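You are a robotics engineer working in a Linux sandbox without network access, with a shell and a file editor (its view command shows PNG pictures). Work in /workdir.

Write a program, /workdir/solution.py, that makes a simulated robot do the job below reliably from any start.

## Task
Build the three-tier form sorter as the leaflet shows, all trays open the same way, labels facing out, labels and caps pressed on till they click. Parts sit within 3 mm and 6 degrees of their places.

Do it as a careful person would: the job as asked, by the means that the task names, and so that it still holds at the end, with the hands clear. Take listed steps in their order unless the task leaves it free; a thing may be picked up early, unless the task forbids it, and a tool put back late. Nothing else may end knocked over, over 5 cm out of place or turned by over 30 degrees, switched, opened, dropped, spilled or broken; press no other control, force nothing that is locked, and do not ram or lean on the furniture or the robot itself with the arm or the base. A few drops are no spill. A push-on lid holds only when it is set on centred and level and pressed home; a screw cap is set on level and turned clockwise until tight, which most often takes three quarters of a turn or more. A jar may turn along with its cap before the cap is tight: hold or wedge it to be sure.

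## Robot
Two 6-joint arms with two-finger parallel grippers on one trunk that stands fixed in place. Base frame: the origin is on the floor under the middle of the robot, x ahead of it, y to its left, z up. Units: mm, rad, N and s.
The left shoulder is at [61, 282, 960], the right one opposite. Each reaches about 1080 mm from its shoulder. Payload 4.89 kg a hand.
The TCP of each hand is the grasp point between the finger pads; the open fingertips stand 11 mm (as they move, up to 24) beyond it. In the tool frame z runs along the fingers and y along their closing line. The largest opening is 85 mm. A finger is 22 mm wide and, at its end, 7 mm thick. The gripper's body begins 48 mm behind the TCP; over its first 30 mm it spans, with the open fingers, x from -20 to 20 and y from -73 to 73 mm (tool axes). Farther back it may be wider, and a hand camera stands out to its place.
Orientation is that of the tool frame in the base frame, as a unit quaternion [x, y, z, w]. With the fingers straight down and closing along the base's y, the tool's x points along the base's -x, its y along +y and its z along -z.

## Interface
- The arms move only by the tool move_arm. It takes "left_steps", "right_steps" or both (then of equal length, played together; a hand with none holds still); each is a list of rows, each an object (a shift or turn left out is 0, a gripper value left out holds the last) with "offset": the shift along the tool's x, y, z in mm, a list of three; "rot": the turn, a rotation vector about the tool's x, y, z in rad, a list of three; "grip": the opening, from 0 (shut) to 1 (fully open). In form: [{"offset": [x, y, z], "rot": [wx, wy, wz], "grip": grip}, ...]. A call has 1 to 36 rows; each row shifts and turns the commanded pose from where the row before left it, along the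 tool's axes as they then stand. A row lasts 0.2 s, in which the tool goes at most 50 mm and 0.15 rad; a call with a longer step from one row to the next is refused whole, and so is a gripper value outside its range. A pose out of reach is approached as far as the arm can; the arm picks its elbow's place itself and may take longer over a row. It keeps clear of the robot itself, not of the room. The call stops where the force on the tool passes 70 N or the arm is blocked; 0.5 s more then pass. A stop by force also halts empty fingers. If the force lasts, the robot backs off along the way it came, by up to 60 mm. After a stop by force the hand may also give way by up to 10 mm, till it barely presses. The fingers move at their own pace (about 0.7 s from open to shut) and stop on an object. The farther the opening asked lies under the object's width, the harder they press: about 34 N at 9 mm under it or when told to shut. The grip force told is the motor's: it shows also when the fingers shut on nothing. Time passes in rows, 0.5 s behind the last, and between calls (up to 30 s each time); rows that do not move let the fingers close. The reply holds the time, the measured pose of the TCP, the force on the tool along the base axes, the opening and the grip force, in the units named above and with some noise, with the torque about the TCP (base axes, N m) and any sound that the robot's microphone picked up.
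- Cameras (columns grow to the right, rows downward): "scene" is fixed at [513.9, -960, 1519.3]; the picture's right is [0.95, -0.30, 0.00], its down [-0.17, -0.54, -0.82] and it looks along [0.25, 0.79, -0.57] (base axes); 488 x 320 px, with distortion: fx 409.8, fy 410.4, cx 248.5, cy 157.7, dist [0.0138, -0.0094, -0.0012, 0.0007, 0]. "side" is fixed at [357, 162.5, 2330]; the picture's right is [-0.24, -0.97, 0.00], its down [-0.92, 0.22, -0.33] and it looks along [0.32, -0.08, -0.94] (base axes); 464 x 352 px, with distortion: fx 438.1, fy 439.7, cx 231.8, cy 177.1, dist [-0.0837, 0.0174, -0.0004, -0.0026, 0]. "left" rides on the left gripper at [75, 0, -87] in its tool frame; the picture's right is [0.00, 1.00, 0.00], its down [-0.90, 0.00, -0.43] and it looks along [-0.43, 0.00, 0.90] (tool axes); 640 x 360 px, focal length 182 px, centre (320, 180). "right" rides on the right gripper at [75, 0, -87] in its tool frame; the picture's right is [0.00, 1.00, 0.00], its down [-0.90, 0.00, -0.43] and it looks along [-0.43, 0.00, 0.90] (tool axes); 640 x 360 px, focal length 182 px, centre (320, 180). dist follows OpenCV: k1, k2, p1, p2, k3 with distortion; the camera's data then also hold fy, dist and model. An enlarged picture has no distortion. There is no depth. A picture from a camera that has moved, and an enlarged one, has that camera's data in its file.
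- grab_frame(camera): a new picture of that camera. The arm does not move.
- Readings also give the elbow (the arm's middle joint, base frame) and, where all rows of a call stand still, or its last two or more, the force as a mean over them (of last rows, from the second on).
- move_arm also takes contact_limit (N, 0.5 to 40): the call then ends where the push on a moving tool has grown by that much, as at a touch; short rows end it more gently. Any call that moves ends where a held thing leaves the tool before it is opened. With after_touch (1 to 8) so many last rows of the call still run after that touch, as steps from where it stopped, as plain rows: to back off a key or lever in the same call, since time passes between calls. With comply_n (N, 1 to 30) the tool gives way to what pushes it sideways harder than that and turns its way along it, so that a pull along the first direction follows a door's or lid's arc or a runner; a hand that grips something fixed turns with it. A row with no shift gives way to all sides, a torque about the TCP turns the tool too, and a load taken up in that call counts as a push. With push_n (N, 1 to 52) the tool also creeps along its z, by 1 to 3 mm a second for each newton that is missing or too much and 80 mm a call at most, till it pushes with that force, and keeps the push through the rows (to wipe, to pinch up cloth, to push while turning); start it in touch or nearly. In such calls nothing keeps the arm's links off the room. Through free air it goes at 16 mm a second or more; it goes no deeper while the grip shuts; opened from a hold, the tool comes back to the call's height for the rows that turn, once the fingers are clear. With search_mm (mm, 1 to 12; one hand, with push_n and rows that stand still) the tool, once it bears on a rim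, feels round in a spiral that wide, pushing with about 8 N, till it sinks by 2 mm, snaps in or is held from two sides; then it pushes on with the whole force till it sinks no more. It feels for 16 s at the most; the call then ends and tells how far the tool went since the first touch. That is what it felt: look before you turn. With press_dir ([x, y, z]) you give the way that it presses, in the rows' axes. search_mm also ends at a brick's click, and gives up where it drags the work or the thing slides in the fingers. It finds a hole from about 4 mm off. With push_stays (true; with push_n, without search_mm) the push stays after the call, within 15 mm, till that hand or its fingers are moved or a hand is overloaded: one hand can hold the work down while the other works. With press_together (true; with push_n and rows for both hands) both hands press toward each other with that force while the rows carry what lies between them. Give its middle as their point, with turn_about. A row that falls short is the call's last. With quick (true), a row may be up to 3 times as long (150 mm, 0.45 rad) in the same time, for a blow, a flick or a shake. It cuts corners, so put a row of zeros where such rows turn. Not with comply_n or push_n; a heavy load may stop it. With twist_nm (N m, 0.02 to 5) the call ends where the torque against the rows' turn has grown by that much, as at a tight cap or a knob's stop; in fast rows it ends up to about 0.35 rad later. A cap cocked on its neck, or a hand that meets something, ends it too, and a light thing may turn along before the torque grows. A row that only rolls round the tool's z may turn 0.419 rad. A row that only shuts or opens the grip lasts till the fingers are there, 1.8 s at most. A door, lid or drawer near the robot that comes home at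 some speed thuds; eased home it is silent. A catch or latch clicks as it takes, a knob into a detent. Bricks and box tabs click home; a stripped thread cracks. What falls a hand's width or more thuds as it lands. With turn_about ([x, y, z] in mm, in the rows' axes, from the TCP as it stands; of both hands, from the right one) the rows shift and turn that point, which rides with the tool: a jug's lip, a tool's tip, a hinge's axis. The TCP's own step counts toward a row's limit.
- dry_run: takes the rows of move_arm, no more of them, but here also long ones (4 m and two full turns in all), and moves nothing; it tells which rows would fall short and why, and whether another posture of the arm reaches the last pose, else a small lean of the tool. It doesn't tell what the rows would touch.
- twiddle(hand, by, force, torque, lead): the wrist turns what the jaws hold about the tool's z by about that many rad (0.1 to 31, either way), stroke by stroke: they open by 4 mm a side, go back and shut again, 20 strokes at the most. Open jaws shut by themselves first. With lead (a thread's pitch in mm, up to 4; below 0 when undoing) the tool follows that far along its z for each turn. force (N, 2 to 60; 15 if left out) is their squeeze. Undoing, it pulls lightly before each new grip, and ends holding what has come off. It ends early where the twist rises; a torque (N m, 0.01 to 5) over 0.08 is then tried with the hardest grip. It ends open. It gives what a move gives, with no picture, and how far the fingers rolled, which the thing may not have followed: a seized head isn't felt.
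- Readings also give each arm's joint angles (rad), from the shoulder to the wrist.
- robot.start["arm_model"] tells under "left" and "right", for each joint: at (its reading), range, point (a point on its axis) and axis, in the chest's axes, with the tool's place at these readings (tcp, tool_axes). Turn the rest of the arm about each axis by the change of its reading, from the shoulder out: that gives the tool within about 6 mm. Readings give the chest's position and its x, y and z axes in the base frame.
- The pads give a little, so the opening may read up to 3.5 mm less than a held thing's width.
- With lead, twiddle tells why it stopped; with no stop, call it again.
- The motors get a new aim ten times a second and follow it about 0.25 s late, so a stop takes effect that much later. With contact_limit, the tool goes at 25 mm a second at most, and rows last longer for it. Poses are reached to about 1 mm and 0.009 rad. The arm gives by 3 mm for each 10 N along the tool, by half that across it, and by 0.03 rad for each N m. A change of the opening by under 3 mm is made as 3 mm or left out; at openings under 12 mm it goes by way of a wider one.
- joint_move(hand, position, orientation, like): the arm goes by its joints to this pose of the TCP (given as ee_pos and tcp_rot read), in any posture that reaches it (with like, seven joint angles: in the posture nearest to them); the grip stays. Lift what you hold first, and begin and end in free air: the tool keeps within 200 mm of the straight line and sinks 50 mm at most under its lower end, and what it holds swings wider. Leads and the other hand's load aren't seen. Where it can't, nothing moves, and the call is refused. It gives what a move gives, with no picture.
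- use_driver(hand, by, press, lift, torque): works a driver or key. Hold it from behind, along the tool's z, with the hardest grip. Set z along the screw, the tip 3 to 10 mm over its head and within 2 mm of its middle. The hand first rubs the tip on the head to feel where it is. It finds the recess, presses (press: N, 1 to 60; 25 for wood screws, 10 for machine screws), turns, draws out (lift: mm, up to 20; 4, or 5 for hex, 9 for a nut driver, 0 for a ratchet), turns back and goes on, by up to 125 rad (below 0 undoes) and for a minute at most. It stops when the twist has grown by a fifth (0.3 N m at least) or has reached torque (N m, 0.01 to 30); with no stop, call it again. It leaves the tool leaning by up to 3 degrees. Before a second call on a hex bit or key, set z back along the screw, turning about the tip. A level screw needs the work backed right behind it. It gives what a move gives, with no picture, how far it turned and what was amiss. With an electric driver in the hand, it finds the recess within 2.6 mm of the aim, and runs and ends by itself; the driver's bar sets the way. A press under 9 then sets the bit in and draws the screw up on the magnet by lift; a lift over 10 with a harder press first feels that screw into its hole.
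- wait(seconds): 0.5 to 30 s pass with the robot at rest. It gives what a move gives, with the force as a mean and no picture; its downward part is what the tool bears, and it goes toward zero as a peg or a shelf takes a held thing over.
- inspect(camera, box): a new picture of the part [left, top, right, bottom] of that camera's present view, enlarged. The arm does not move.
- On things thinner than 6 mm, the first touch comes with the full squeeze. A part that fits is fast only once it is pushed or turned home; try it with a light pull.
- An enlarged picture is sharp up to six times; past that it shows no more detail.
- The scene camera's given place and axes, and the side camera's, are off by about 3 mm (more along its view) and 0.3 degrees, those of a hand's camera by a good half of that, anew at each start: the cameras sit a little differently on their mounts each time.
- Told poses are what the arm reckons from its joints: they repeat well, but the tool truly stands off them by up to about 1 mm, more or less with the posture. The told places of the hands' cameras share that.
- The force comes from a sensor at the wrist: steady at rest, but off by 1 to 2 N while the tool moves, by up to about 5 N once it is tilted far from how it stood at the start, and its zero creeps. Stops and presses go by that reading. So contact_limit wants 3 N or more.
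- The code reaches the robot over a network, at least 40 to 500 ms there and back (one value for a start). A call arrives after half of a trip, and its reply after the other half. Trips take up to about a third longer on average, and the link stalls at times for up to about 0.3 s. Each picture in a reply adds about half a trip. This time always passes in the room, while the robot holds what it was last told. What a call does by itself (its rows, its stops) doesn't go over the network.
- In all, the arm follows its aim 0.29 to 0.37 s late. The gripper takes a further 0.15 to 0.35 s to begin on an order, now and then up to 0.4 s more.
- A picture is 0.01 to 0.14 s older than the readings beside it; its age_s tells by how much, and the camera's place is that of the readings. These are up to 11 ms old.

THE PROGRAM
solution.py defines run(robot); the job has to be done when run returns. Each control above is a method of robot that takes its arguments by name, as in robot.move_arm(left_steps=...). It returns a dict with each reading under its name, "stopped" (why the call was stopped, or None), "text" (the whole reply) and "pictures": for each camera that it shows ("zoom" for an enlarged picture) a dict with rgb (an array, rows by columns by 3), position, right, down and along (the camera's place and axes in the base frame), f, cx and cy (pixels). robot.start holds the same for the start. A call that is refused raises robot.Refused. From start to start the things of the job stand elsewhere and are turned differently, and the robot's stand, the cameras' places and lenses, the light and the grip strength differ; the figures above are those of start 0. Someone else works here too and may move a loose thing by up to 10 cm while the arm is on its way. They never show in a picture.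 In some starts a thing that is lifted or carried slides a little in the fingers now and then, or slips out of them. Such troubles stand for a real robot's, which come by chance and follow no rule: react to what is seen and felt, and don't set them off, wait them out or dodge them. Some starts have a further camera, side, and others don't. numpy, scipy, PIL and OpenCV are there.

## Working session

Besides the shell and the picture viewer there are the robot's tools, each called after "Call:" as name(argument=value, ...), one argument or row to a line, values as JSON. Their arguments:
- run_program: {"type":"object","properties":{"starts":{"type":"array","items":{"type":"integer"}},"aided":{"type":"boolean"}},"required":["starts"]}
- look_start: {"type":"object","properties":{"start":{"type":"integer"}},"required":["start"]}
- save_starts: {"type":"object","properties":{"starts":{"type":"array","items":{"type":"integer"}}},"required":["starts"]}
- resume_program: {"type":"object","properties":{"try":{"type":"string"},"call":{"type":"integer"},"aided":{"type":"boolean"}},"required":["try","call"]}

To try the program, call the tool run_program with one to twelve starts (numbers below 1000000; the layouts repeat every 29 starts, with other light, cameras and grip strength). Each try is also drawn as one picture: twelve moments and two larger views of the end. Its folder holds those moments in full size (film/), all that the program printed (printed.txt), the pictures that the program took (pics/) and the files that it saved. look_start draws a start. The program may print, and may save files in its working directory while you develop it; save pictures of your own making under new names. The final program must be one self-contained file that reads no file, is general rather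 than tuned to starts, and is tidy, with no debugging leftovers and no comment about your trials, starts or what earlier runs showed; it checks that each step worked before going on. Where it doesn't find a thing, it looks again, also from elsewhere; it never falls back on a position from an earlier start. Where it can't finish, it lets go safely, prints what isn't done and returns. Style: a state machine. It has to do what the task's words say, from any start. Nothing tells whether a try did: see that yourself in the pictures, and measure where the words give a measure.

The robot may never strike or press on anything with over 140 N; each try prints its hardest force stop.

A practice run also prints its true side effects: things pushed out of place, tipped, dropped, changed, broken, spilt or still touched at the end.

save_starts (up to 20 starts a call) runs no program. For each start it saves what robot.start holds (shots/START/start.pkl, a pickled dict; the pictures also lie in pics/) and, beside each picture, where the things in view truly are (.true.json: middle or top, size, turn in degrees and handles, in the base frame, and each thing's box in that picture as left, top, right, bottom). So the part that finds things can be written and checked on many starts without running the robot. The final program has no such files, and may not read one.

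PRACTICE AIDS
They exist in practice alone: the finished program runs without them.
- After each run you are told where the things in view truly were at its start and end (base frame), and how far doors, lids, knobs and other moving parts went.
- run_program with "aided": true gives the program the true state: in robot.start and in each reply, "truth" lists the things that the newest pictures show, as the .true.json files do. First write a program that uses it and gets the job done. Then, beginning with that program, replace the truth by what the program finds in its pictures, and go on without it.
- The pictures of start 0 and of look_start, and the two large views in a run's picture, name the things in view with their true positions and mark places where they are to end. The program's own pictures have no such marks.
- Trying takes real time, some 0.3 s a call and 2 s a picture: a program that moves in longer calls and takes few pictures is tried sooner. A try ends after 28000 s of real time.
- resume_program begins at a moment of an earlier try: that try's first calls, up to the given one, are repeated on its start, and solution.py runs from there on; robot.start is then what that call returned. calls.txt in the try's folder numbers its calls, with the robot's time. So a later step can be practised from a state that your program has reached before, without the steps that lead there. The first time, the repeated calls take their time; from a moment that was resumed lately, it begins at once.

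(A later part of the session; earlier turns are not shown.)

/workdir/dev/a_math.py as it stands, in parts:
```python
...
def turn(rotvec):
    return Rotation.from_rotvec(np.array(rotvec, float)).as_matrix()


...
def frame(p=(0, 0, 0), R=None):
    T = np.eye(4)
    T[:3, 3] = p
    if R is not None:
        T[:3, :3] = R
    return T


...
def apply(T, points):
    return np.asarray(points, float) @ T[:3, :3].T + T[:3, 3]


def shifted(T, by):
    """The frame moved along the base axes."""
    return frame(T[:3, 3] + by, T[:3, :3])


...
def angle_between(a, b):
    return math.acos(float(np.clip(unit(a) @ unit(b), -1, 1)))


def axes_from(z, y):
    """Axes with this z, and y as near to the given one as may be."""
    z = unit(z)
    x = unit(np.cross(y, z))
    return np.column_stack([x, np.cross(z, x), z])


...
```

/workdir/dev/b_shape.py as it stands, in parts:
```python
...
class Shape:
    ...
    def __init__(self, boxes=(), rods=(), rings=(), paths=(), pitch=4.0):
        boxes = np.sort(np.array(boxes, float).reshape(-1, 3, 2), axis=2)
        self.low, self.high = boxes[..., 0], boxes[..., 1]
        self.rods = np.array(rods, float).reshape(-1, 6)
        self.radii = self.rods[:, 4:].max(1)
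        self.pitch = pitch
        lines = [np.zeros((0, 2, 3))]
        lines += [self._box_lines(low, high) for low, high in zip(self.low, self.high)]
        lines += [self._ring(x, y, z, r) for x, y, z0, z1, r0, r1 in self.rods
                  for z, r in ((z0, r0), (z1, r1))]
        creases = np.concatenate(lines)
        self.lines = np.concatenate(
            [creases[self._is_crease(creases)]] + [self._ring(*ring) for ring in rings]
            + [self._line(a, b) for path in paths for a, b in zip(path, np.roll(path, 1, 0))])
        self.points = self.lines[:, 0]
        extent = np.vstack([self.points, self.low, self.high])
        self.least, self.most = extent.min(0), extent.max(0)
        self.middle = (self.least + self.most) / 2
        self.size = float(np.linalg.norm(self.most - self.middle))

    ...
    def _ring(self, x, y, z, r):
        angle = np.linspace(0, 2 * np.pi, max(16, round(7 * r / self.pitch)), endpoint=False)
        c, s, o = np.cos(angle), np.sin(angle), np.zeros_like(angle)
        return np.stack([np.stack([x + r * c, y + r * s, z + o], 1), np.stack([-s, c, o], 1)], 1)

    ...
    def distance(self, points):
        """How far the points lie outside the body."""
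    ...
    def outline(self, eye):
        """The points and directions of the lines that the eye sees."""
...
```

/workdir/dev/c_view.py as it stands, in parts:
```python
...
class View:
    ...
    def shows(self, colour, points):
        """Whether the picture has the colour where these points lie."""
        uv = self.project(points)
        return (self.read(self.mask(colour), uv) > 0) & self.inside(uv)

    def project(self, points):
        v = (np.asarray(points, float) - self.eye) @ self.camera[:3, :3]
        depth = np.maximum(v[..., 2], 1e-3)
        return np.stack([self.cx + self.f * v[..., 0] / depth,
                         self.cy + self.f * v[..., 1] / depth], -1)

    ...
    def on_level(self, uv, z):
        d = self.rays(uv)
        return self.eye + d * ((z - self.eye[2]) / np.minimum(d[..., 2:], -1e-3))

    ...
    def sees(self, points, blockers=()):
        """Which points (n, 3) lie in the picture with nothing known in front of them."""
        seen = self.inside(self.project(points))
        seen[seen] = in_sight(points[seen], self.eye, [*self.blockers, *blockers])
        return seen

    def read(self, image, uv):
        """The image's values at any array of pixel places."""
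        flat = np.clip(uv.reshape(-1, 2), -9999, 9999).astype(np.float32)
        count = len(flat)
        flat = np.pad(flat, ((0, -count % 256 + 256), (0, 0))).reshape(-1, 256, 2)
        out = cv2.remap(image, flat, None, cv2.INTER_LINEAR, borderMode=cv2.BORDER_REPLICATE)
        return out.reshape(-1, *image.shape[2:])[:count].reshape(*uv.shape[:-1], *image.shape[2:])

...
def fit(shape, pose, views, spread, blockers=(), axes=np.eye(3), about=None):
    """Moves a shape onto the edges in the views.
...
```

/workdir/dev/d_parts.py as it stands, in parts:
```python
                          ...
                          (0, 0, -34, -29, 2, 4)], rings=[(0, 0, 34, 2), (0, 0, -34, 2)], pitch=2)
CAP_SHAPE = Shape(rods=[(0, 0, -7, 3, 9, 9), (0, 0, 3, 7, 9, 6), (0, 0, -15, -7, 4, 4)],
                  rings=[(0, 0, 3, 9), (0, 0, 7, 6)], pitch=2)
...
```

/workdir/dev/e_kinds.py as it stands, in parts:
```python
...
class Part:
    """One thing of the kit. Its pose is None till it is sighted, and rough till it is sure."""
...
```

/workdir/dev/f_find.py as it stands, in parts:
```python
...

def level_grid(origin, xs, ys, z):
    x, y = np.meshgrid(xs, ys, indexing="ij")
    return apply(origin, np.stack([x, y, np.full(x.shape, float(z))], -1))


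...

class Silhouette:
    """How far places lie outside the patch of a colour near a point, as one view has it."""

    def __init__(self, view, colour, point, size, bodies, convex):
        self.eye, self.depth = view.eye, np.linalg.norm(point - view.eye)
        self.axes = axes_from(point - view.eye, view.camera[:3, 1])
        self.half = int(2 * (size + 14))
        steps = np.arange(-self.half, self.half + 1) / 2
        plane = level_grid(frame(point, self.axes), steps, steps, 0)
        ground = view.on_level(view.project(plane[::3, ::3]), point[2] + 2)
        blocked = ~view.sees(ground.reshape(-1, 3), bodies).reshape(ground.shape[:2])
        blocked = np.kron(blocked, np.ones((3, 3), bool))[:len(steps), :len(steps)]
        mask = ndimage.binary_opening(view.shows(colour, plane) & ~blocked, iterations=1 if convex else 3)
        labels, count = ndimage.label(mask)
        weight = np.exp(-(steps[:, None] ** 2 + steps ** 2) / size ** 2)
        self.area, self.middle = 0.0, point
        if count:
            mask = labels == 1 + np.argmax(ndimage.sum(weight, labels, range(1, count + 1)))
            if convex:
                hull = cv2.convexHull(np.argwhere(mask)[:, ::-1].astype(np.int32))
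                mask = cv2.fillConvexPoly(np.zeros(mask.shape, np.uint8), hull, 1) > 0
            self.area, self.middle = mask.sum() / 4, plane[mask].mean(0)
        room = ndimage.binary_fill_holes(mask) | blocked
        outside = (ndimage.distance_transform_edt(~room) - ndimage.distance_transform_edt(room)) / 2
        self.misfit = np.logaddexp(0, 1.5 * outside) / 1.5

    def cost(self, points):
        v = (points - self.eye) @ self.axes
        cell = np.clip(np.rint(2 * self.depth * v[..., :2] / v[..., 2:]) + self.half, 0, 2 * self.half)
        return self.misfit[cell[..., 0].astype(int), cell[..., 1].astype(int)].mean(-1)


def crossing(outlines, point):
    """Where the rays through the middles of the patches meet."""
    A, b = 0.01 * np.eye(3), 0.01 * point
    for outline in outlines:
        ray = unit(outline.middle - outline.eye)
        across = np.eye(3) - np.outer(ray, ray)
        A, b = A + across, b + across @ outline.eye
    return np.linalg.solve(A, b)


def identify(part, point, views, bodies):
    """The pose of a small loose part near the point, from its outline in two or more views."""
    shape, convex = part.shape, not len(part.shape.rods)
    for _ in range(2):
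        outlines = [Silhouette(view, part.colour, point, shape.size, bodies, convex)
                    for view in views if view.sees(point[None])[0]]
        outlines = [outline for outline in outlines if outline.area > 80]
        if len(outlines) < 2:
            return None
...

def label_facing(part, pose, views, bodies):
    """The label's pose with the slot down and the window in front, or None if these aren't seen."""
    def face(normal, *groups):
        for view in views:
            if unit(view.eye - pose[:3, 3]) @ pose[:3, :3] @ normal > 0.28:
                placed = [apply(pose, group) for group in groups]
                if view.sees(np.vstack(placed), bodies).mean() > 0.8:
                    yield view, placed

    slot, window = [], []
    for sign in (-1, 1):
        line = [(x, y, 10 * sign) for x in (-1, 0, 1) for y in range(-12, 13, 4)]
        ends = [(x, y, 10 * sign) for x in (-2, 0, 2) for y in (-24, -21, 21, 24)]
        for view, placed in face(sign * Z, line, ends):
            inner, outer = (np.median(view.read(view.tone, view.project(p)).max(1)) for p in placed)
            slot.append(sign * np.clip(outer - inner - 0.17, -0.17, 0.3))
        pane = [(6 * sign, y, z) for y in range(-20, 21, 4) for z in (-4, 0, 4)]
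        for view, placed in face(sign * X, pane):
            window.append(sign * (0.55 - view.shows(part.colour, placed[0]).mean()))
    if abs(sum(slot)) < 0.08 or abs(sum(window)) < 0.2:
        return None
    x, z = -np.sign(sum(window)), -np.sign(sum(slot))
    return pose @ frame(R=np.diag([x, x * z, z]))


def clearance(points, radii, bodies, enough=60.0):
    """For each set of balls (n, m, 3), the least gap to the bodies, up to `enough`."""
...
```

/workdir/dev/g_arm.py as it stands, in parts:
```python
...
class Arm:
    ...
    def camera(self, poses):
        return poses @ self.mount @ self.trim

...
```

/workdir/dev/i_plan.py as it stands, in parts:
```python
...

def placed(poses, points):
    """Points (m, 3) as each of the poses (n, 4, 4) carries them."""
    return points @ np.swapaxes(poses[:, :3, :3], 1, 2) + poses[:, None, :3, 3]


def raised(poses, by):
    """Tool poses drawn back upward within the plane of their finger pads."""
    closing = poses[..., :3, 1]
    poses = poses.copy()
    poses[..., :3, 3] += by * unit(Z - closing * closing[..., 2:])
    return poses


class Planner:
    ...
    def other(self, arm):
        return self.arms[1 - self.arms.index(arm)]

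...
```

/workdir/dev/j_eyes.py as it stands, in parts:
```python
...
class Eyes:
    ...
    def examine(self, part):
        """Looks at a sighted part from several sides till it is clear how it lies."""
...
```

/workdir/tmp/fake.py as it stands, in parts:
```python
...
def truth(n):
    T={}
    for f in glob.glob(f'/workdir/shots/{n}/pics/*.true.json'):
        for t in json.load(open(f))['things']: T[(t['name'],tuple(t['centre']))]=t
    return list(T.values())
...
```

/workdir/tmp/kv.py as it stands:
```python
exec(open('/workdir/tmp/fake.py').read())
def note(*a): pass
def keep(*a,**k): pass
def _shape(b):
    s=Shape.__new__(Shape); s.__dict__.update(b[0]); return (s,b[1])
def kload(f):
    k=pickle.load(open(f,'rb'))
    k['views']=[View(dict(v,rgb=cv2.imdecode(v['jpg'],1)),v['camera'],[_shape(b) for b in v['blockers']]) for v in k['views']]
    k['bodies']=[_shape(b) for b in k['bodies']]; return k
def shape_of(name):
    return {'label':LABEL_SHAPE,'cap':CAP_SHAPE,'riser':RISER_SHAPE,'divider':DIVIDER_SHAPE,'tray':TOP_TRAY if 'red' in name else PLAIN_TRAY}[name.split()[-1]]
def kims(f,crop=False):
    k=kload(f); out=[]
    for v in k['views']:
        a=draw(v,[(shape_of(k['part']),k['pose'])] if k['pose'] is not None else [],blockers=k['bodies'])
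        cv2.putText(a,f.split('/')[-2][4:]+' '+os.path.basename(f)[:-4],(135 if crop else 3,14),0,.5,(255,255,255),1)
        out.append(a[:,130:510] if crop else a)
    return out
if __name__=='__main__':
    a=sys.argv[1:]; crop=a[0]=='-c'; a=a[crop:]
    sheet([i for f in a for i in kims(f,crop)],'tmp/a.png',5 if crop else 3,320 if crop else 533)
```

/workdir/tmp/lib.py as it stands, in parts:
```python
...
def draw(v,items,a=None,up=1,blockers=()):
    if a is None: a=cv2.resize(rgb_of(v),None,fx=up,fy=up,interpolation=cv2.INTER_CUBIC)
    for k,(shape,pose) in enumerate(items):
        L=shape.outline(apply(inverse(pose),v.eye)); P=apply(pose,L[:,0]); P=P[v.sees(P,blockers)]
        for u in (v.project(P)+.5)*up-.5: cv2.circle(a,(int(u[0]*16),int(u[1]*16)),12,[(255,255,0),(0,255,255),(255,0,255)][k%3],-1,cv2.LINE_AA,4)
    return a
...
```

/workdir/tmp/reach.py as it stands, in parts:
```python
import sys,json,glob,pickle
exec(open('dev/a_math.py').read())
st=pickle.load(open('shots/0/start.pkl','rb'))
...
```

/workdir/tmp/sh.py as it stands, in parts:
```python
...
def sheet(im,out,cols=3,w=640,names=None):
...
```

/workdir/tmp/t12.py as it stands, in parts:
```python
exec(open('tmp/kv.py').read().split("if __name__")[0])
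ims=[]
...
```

View /workdir/tmp/a.png

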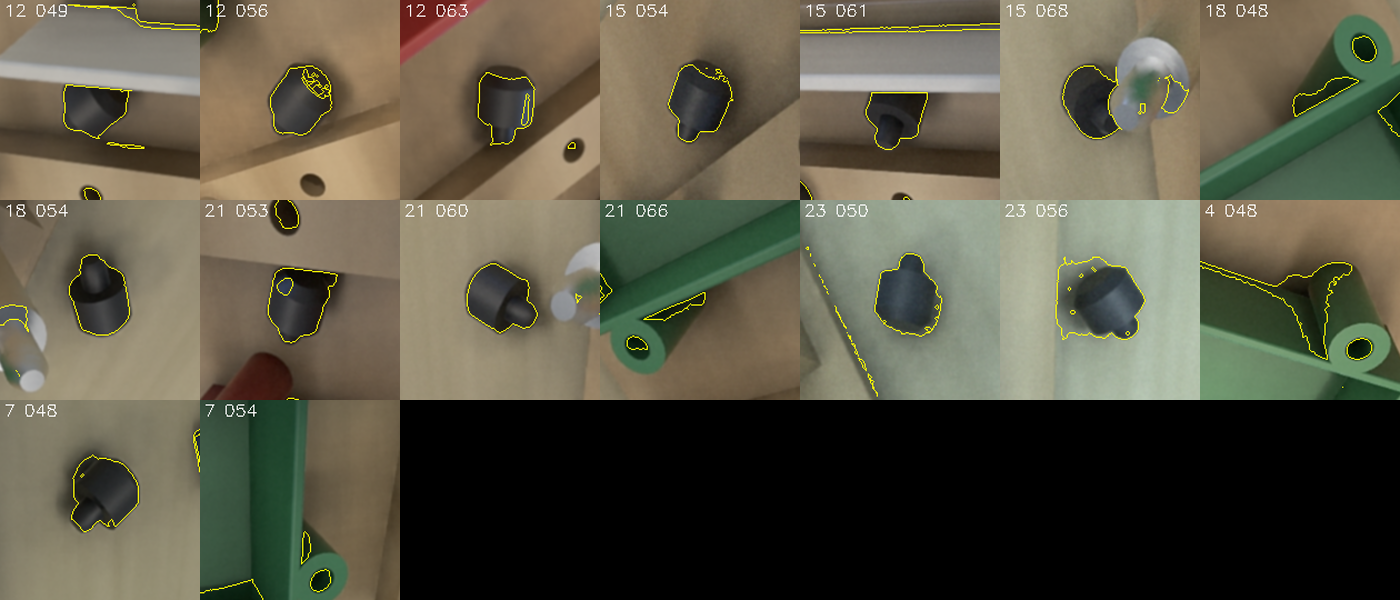

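```bash
cd /workdir && python3 - <<'E'
s=open('dev/f_find.py').read()
a=s.index("class Silhouette:"); b=s.index("def crossing(")
s=s[:a]+'''class Silhouette:
    """The patch of a colour near a point as one view has it, on a plane of 1 mm cells."""

    def __init__(self, view, colour, point, size, bodies, convex):
        self.eye, self.depth = view.eye, np.linalg.norm(point - view.eye)
        self.axes = axes_from(point - view.eye, view.camera[:3, 1])
        self.half = int(size + 14)
        steps = np.arange(-self.half, self.half + 1.0)
        plane = level_grid(frame(point, self.axes), steps, steps, 0)
        uv = view.project(plane)
        blocked = ~view.sees(view.on_level(uv, point[2] + 2).reshape(-1, 3), bodies).reshape(uv.shape[:2])
        mask = ndimage.binary_opening(view.shows(colour, plane) & ~blocked, iterations=1 if convex else 2)
        labels, count = ndimage.label(mask)
        weight = np.exp(-(steps[:, None] ** 2 + steps ** 2) / size ** 2)
        self.area, self.middle = 0, point
        if count:
            mask = labels == 1 + np.argmax(ndimage.sum(weight, labels, range(1, count + 1)))
            if convex:
                hull = cv2.convexHull(np.argwhere(mask)[:, ::-1].astype(np.int32))
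                mask = cv2.fillConvexPoly(np.zeros(mask.shape, np.uint8), hull, 1) > 0
            mask = ndimage.binary_fill_holes(mask)
            self.area, self.middle = mask.sum(), plane[mask].mean(0)
        shade = np.clip((view.light - view.read(view.tone, uv)[..., 1] - 0.2) / 0.4, 0, 1)
        worth = np.where(mask, 1.0 if convex else shade, shade - 1)
        self.worth = np.ascontiguousarray((worth * ~blocked).T, np.float32) / max(self.area, 1)

    def scores(self, pieces):
        """How well each candidate, given as convex pieces (n, m, 3), covers the patch and no more."""
        corners = []
        for piece in pieces:
            v = (piece - self.eye) @ self.axes
            corners.append(np.rint(16 * (self.depth * v[..., :2] / v[..., 2:] + self.half)).astype(np.int32))
        scores = []
        for candidate in zip(*corners):
            canvas = np.zeros_like(self.worth)
            for points in candidate:
                cv2.fillConvexPoly(canvas, cv2.convexHull(points), 1.0, cv2.LINE_4, 4)
            scores.append(np.vdot(canvas, self.worth))
        return np.array(scores)


'''+s[b:]
a=s.index("def identify("); b=s.index("def label_facing(")
s=s[:a]+'''def likely_poses(shape, point, outlines, bodies):
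    """Poses that differ from each other and suit the outlines, the best first."""
    rng = np.random.default_rng(2)
    resting = [turn(Z * yaw) @ R for yaw in np.arange(0, 2 * np.pi, 0.15)
               for R in (np.eye(3), turn(Y * np.pi / 2), turn(X * np.pi))]
    poses = np.tile(np.eye(4), (len(resting) + 500, 1, 1))
    poses[:, :3, :3] = np.concatenate([resting, Rotation.random(500, random_state=rng).as_matrix()])
    poses[:, :3, 3] = point

    def worth(poses):
        pieces = [placed(poses, piece) for piece in shape.pieces]
        sunk = -clearance(np.hstack(pieces), 0.0, bodies, 2.0)
        return np.mean([outline.scores(pieces) for outline in outlines], 0) - 0.02 * np.maximum(sunk - 1.5, 0)

    def unlike(poses, count, least):
        chosen = []
        for pose in poses[np.argsort(-worth(poses))]:
            points = apply(frame(R=pose[:3, :3]), np.vstack(shape.pieces))
            if all(shape.distance(points @ other[:3, :3]).max() > least for other in chosen):
                chosen.append(pose)
                if len(chosen) == count:
                    break
        return np.array(chosen)

    poses = unlike(poses, 16, 3.0)
    for width in 0.8 ** np.arange(9):
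        step = rng.normal(size=(len(poses), 14, 6)) * width * (2, 2, 2, 0.1, 0.1, 0.1)
        step[:, 0] = 0
        tried = np.repeat(poses[:, None], 14, 1)
        tried[..., :3, 3] += step[..., :3]
        tried[..., :3, :3] = turn(step[..., 3:].reshape(-1, 3)).reshape(-1, 14, 3, 3) @ tried[..., :3, :3]
        poses = tried[np.arange(len(poses)), worth(tried.reshape(-1, 4, 4)).reshape(-1, 14).argmax(1)]
    return unlike(poses, 7, 1.8)


def identify(part, point, views, bodies):
    """How a small loose part near the point lies, from two or more views; a Fit, or None."""
    shape = part.shape
    for _ in range(2):
        outlines = [Silhouette(view, part.colour, point, shape.size, bodies, not len(shape.rods))
                    for view in views if view.sees(point[None])[0]]
        outlines = [outline for outline in outlines if outline.area > 80]
        if len(outlines) < 2:
            return None
        point = crossing(outlines, point)
    results = []
    for pose in likely_poses(shape, point, outlines, bodies):
        found = fit(shape, pose, views, (2, 2, 2, 0.12, 0.12, 0.12), bodies)
        found = fit(shape, found.pose, views, (1, 1, 1, 0.06, 0.06, 0.06), bodies)
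        pieces = [placed(found.pose[None], piece) for piece in shape.pieces]
        gap = clearance(placed(found.pose[None], shape.points), 0.0, bodies, 4.0)[0]
        cover = np.mean([outline.scores(pieces) for outline in outlines])
        results.append((found.share + 0.5 * cover - 0.04 * max(abs(gap) - 1.5, 0), found, cover, gap))
    if DEBUG: print('     ', [(round(r[0], 2), round(r[1].share, 2), round(float(r[2]), 2), round(r[3], 1)) for r in results])
    return max(results, key=lambda result: result[0])[1]


'''+s[b:]
s=s.replace("def level_grid(","DEBUG = False\n\n\ndef level_grid(")
open('dev/f_find.py','w').write(s)
s=open('dev/i_plan.py').read()
a=s.index("def placed("); b=s.index("def raised(")
blk=s[a:b]; s=s[:a]+s[b:]; open('dev/i_plan.py','w').write(s)
s=open('dev/a_math.py').read(); s=s.replace("def shifted(",blk+"def shifted("); open('dev/a_math.py','w').write(s)
s=open('dev/b_shape.py').read()
s=s.replace("""        self.points = self.lines[:, 0]
""","""        self.points = self.lines[:, 0]
        self.pieces = [np.array(list(itertools.product(*ranges))) for ranges in boxes]
        self.pieces += [np.vstack([self._ring(x, y, z0, r0)[::2, 0], self._ring(x, y, z1, r1)[::2, 0]])
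                        for x, y, z0, z1, r0, r1 in self.rods]
""")
open('dev/b_shape.py','w').write(s)
E
cat > tmp/t11.py <<'E'
exec(open('tmp/kv.py').read().split("if __name__")[0])
import re
class K0: pass
ims=[]; what=sys.argv[1]
for f in sorted(glob.glob('runs/01[34]*/k*examine.pkl')):
    k=pickle.load(open(f,'rb'))
    if what not in k['part']: continue
    k=kload(f); n=int(re.search(r'start(\d+)',f)[1]); kd=K0(); kd.shape=shape_of(k['part']); p=Part(k['part'],kd,'black' if what=='cap' else k['part'].split()[0])
    t0=time.time(); r=identify(p,k['point'],k['views'][:3],k['bodies']); dt=time.time()-t0
    T=[t for t in truth(n%29) if np.linalg.norm(np.array(t['centre'])-k['point'])<22 and what in t['name']]
    if r is None: print(n,f[-15:-12],k['part'],None); continue
    P=r.pose; fc=''
    if what=='label':
        Q=label_facing(p,P,k['views'],k['bodies']); fc=Q is not None; P=Q if fc else P
    c=apply(P,(0,0,-4 if what=='cap' else 0))
    print(n,f[-15:-12],k['part'],f'{r.share:.2f} n{r.count} tilt {np.degrees(angle_between(P[:3,2],Z)):.0f} x.z {P[2,0]:.2f}',fc,*[f"| err {(c-t['centre']).round(1)} tilt {t['tilt']}" for t in T],f'{dt:.1f}s')
    if what=='cap':
        for v in k['views'][:2]:
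            a=draw(v,[(p.shape,P)],blockers=k['bodies']); u=v.project(k['point']).astype(int)
            a=np.pad(a,((200,200),(200,200),(0,0)))[u[1]+130:u[1]+270,u[0]+130:u[0]+270].copy(); cv2.putText(a,f'{n} {f[-15:-12]}',(3,14),0,.5,(255,255,255),1); ims.append(a)
if ims: sheet(ims,'tmp/a.png',8,200)
E
python3 tmp/t11.py label > tmp/o1.txt & python3 tmp/t11.py cap; wait; cat tmp/o1.txt
```

```text
12 049 cap 0.55 n251 tilt 89 x.z -0.01  1.0s
12 056 cap 0.62 n280 tilt 88 x.z -0.51  1.0s
12 063 cap 0.62 n279 tilt 90 x.z 0.30  1.1s
15 054 cap 0.51 n267 tilt 68 x.z -0.89  1.0s
15 061 cap 0.68 n193 tilt 32 x.z 0.13  0.8s
15 068 cap 0.50 n245 tilt 63 x.z 0.73  | err [-0.3  0.6 -3.7] tilt 134 0.9s
18 048 cap 0.34 n283 tilt 90 x.z 0.32  1.0s
18 054 cap 0.61 n292 tilt 89 x.z -0.99  0.9s
21 053 cap 0.51 n255 tilt 93 x.z 0.07  0.9s
21 060 cap 0.48 n297 tilt 115 x.z -0.86  0.9s
21 066 cap None
23 050 cap 0.43 n281 tilt 156 x.z -0.36  | err [-2.  -2.   1.5] tilt 90 0.9s
23 056 cap 0.51 n279 tilt 95 x.z -0.97  0.9s
4 048 cap None
7 048 cap 0.57 n302 tilt 89 x.z 0.53  | err [-0.   0.8 -0.2] tilt 90 0.9s
7 054 cap None
29 030 blue label 0.82 n232 tilt 90 x.z 1.00 True | err [ 0.4 -0.2 -0.9] tilt 90 0.8s
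31 030 blue label 0.92 n226 tilt 91 x.z 1.00 True | err [ 0.1 -0.3 -1.6] tilt 90 0.8s
34 030 blue label 0.59 n250 tilt 8 x.z 0.13 True | err [ 0.8  1.4 -1.4] tilt 0 0.8s
38 030 blue label 0.85 n229 tilt 90 x.z 1.00 True | err [-0.  -1.6 -1. ] tilt 90 0.8s
40 032 blue label 0.87 n240 tilt 89 x.z 1.00 True | err [-0.3  0.2 -0.9] tilt 90 0.8s
0 030 blue label 0.77 n295 tilt 91 x.z 1.00 True | err [0.5 0.3 0.5] tilt 90 0.9s
0 036 green label 0.72 n325 tilt 119 x.z 0.87 True | err [ 1.2  0.2 -0.4] tilt 119 0.9s
0 042 red label 0.74 n325 tilt 84 x.z 0.96 True | err [ 0.5  1.  -0.3] tilt 84 0.9s
12 030 blue label 0.84 n243 tilt 0 x.z -0.00 True | err [ 0.3  0.2 -0.5] tilt 0 0.8s
12 036 green label 0.72 n301 tilt 92 x.z 1.00 True | err [-0.2 -0.1  0.2] tilt 90 0.8s
12 042 red label 0.56 n232 tilt 8 x.z 0.14 True | err [-0.   1.  -1.4] tilt 0 0.8s
15 032 blue label 0.68 n317 tilt 88 x.z 1.00 True | err [-0.1  0.4  0.3] tilt 90 0.8s
15 042 green label 0.76 n254 tilt 90 x.z 1.00 True | err [ 1.  -0.6 -0.4] tilt 90 0.8s
15 048 red label 0.75 n308 tilt 89 x.z 1.00 True | err [-0.2 -1.  -0.2] tilt 90 0.8s
18 030 blue label 0.78 n319 tilt 91 x.z 1.00 True | err [-0.   1.1  0.1] tilt 90 0.8s
18 036 green label 0.77 n322 tilt 2 x.z 0.03 True | err [-0.4  1.4  0.1] tilt 0 0.9s
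18 042 red label 0.81 n316 tilt 63 x.z 0.89 True | err [-0.1  0.9  0. ] tilt 62 0.8s
21 030 blue label 0.74 n235 tilt 0 x.z 0.00 True | err [ 0.6  0.1 -0.8] tilt 0 0.8s
21 036 green label 0.83 n276 tilt 90 x.z 1.00 True | err [ 0.1 -0.  -0.8] tilt 90 0.9s
21 046 red label 0.88 n231 tilt 89 x.z 1.00 True | err [-0.4  0.7 -1. ] tilt 90 0.8s
23 030 blue label 0.80 n212 tilt 91 x.z 1.00 True | err [-0.1  0.4 -1.5] tilt 90 0.7s
23 038 green label 0.80 n257 tilt 91 x.z 1.00 True | err [ 0.3  0.  -0.5] tilt 90 0.9s
23 044 red label 0.76 n302 tilt 86 x.z 0.98 True | err [-0.2 -0.1 -0.2] tilt 86 0.9s
4 030 blue label 0.77 n232 tilt 90 x.z 1.00 True | err [ 1.  -0.5 -1. ] tilt 90 0.7s
4 036 green label 0.75 n326 tilt 82 x.z 0.98 True | err [-0.2 -0.2  0.4] tilt 81 0.9s
4 042 red label 0.74 n322 tilt 83 x.z 0.98 True | err [-0.4  0.1 -0. ] tilt 83 0.9s
7 030 blue label 0.81 n231 tilt 92 x.z 1.00 True | err [-0.   0.8 -1. ] tilt 90 0.6s
7 036 green label 0.80 n324 tilt 129 x.z 0.78 True | err [-0.4  0.5 -0.7] tilt 128 0.8s
7 042 red label 0.89 n261 tilt 91 x.z 1.00 True | err [ 0.5  0.4 -0.7] tilt 90 0.8s
```

View /workdir/tmp/a.png

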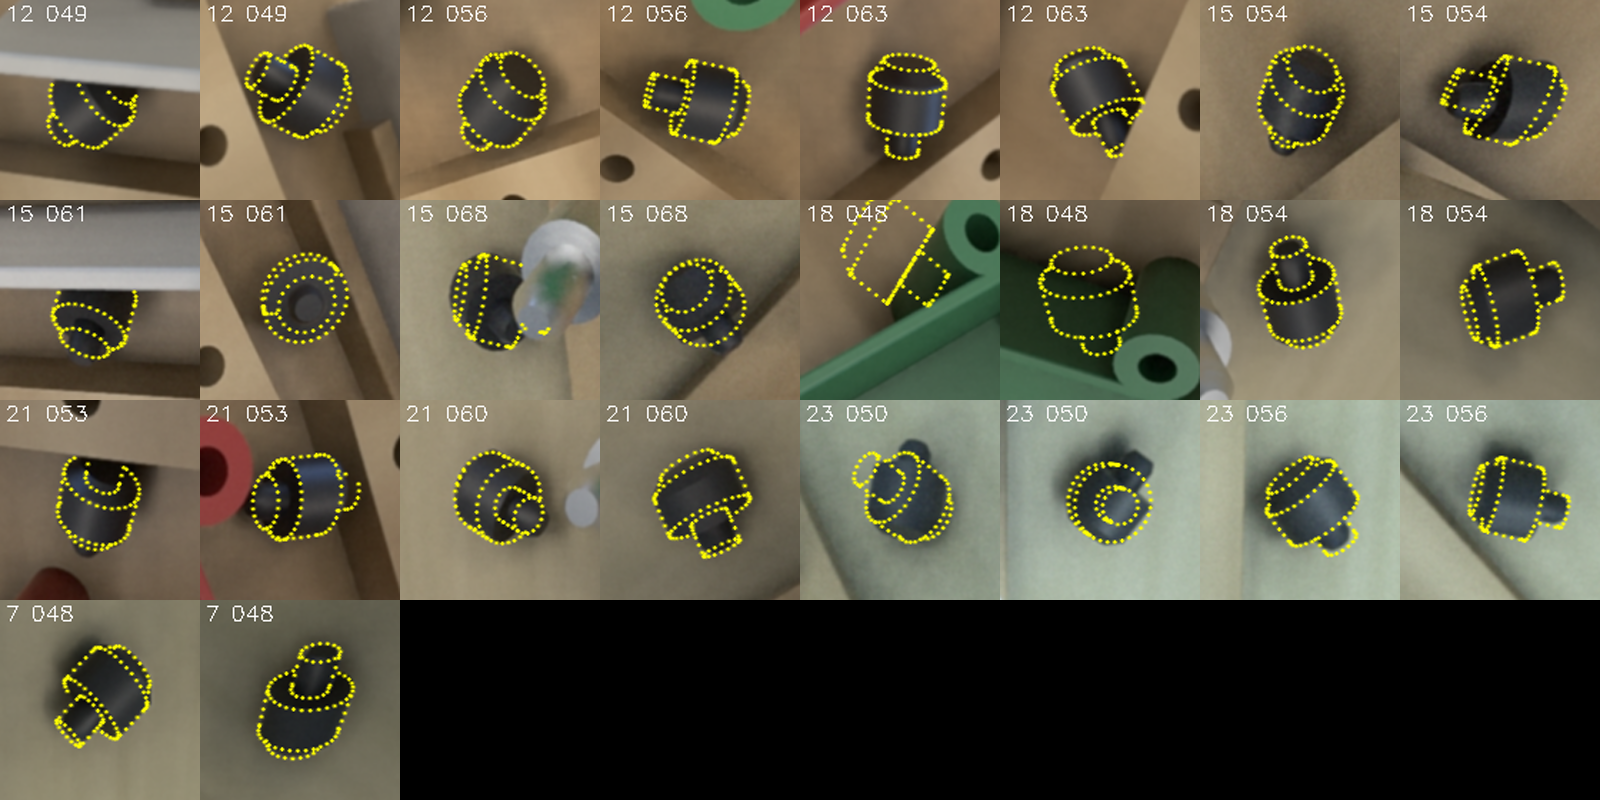

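```bash
cd /workdir && python3 - <<'E'
s=open('dev/f_find.py').read()
a=s.index("        shade = np.clip((view.light"); b=s.index("    def scores(")
s=s[:a]+'''        around = ndimage.binary_dilation(mask, iterations=9) & ~ndimage.binary_dilation(mask, iterations=3)
        self.worth = np.zeros(mask.shape, np.float32)
        if self.area and (around & ~blocked).any():
            tone = view.read(view.tone, uv)
            tone = tone + 1.2 * (tone - tone.mean(2, keepdims=True))
            own = np.median(tone[ndimage.binary_erosion(mask, iterations=2) | (mask & (self.area < 150))], 0)
            contrast = np.median(tone[around & ~blocked], 0) - own
            worth = np.clip((0.42 - (tone - own) @ contrast / (contrast @ contrast + 1e-3)) / 0.15, -1, 1)
            worth = np.where(ndimage.binary_dilation(mask, iterations=3), worth, np.minimum(worth, 0))
            worth = np.where(mask & convex, 1.0, worth) * ~blocked
            self.worth[:] = worth.T / max(worth[worth > 0].sum(), 80)

'''+s[b:]
s=s.replace("found.share + 0.5 * cover","found.share + 2 * cover")
s=s.replace("""    if DEBUG: print('     ', [(round(r[0], 2), round(r[1].share, 2), round(float(r[2]), 2), round(r[3], 1)) for r in results])""","""    if DEBUG: print('     ', ' '.join(f"[{r[0]:.2f} s{r[1].share:.2f} c{r[2]:.2f} g{r[3]:.1f} t{np.degrees(angle_between(r[1].pose[:3,2],Z)):.0f}]" for r in sorted(results,key=lambda r:-r[0])[:4])); DEBUG.append(outlines)""")
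open('dev/f_find.py','w').write(s)
s=open('dev/d_parts.py').read()
s=s.replace("(0, 0, -15, -7, 4, 4)],","(0, 0, -12.5, -7, 4, 4),\n                        (0, 0, -15, -12.5, 2.5, 4)],")
open('dev/d_parts.py','w').write(s)
s=open('tmp/t11.py').read()
s=s.replace("ims=[]; what","DEBUG=[0] if sys.argv[1]=='cap' else False\nims=[]; what").replace("for v in k['views'][:2]:","ims.append(np.dstack([(128+120*DEBUG[-1][1].worth/abs(DEBUG[-1][1].worth).max()).astype(np.uint8)]*3))\n        for v in k['views'][:2]:").replace("'tmp/a.png',8,200","'tmp/a.png',9,176")
open('tmp/t11.py','w').write(s)
E
python3 tmp/t11.py cap
```

```text
      [1.95 s0.42 c0.76 g-1.5 t70] [1.94 s0.42 c0.76 g-0.1 t87] [1.90 s0.39 c0.76 g-1.7 t66] [1.82 s0.36 c0.73 g-0.2 t87]
12 049 cap 0.42 n211 tilt 70 x.z -0.70  1.0s
      [2.46 s0.68 c0.89 g-0.2 t90] [2.18 s0.51 c0.84 g-1.7 t68] [2.16 s0.48 c0.84 g-1.6 t68] [2.08 s0.44 c0.82 g-0.8 t41]
12 056 cap 0.68 n248 tilt 90 x.z 0.97  1.0s
      [2.32 s0.66 c0.83 g0.0 t90] [2.01 s0.45 c0.78 g-1.8 t66] [2.00 s0.45 c0.78 g-1.8 t66] [1.97 s0.41 c0.78 g-1.5 t159]
12 063 cap 0.66 n252 tilt 90 x.z 0.56  1.1s
      [2.32 s0.71 c0.81 g0.2 t89] [2.11 s0.48 c0.81 g-1.0 t71] [2.11 s0.43 c0.84 g-1.6 t46] [2.10 s0.47 c0.82 g0.6 t19]
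15 054 cap 0.71 n255 tilt 89 x.z 0.28  0.9s
      [2.38 s0.69 c0.84 g-0.1 t32] [2.23 s0.53 c0.85 g-1.1 t39] [2.21 s0.51 c0.85 g-0.6 t30] [2.21 s0.51 c0.85 g-0.6 t30]
15 061 cap 0.69 n190 tilt 32 x.z -0.44  0.9s
      [2.39 s0.63 c0.88 g-0.5 t141] [2.25 s0.51 c0.87 g-0.7 t53] [2.19 s0.50 c0.85 g0.1 t146] [2.17 s0.46 c0.86 g-0.4 t49]
15 068 cap 0.63 n237 tilt 141 x.z -0.62  | err [ 0.6 -0.6 -0.2] tilt 134 0.8s
      [0.72 s0.28 c0.24 g-2.2 t116] [0.67 s0.25 c0.26 g-4.1 t128] [0.67 s0.29 c0.19 g-1.5 t115] [0.66 s0.25 c0.22 g-2.5 t126]
18 048 cap 0.28 n220 tilt 116 x.z -0.10  0.9s
      [2.48 s0.71 c0.88 g0.2 t89] [2.45 s0.69 c0.88 g0.2 t90] [2.44 s0.69 c0.87 g0.1 t89] [2.31 s0.59 c0.86 g0.4 t96]
18 054 cap 0.71 n254 tilt 89 x.z -0.95  0.9s
      [2.11 s0.54 c0.79 g-0.6 t94] [2.10 s0.54 c0.78 g-0.7 t94] [2.07 s0.50 c0.79 g-0.5 t96] [2.04 s0.47 c0.78 g-1.6 t65]
21 053 cap 0.54 n247 tilt 94 x.z 0.17  1.0s
      [2.45 s0.69 c0.88 g-0.2 t90] [2.14 s0.47 c0.84 g-1.2 t118] [2.14 s0.45 c0.84 g-0.8 t55] [2.12 s0.48 c0.82 g-1.0 t65]
21 060 cap 0.69 n259 tilt 90 x.z -0.96  0.8s
21 066 cap None
      [1.89 s0.42 c0.76 g-2.7 t137] [1.86 s0.43 c0.76 g-3.7 t134] [1.86 s0.44 c0.76 g-4.1 t163] [1.83 s0.40 c0.73 g-2.3 t90]
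23 050 cap 0.42 n245 tilt 137 x.z -0.68  | err [-1.4 -3.4  0.4] tilt 90 0.8s
      [2.00 s0.59 c0.71 g-0.7 t90] [2.00 s0.59 c0.71 g-0.8 t89] [1.98 s0.56 c0.71 g-0.7 t89] [1.86 s0.51 c0.68 g-1.4 t174]
23 056 cap 0.59 n245 tilt 90 x.z -1.00  0.9s
4 048 cap None
      [2.41 s0.65 c0.88 g-0.3 t89] [2.39 s0.63 c0.88 g-0.2 t89] [2.25 s0.54 c0.85 g-1.0 t102] [2.24 s0.54 c0.85 g-1.4 t106]
7 048 cap 0.65 n254 tilt 89 x.z 0.53  | err [-0.2  0.7 -0.2] tilt 90 0.9s
7 054 cap None
```

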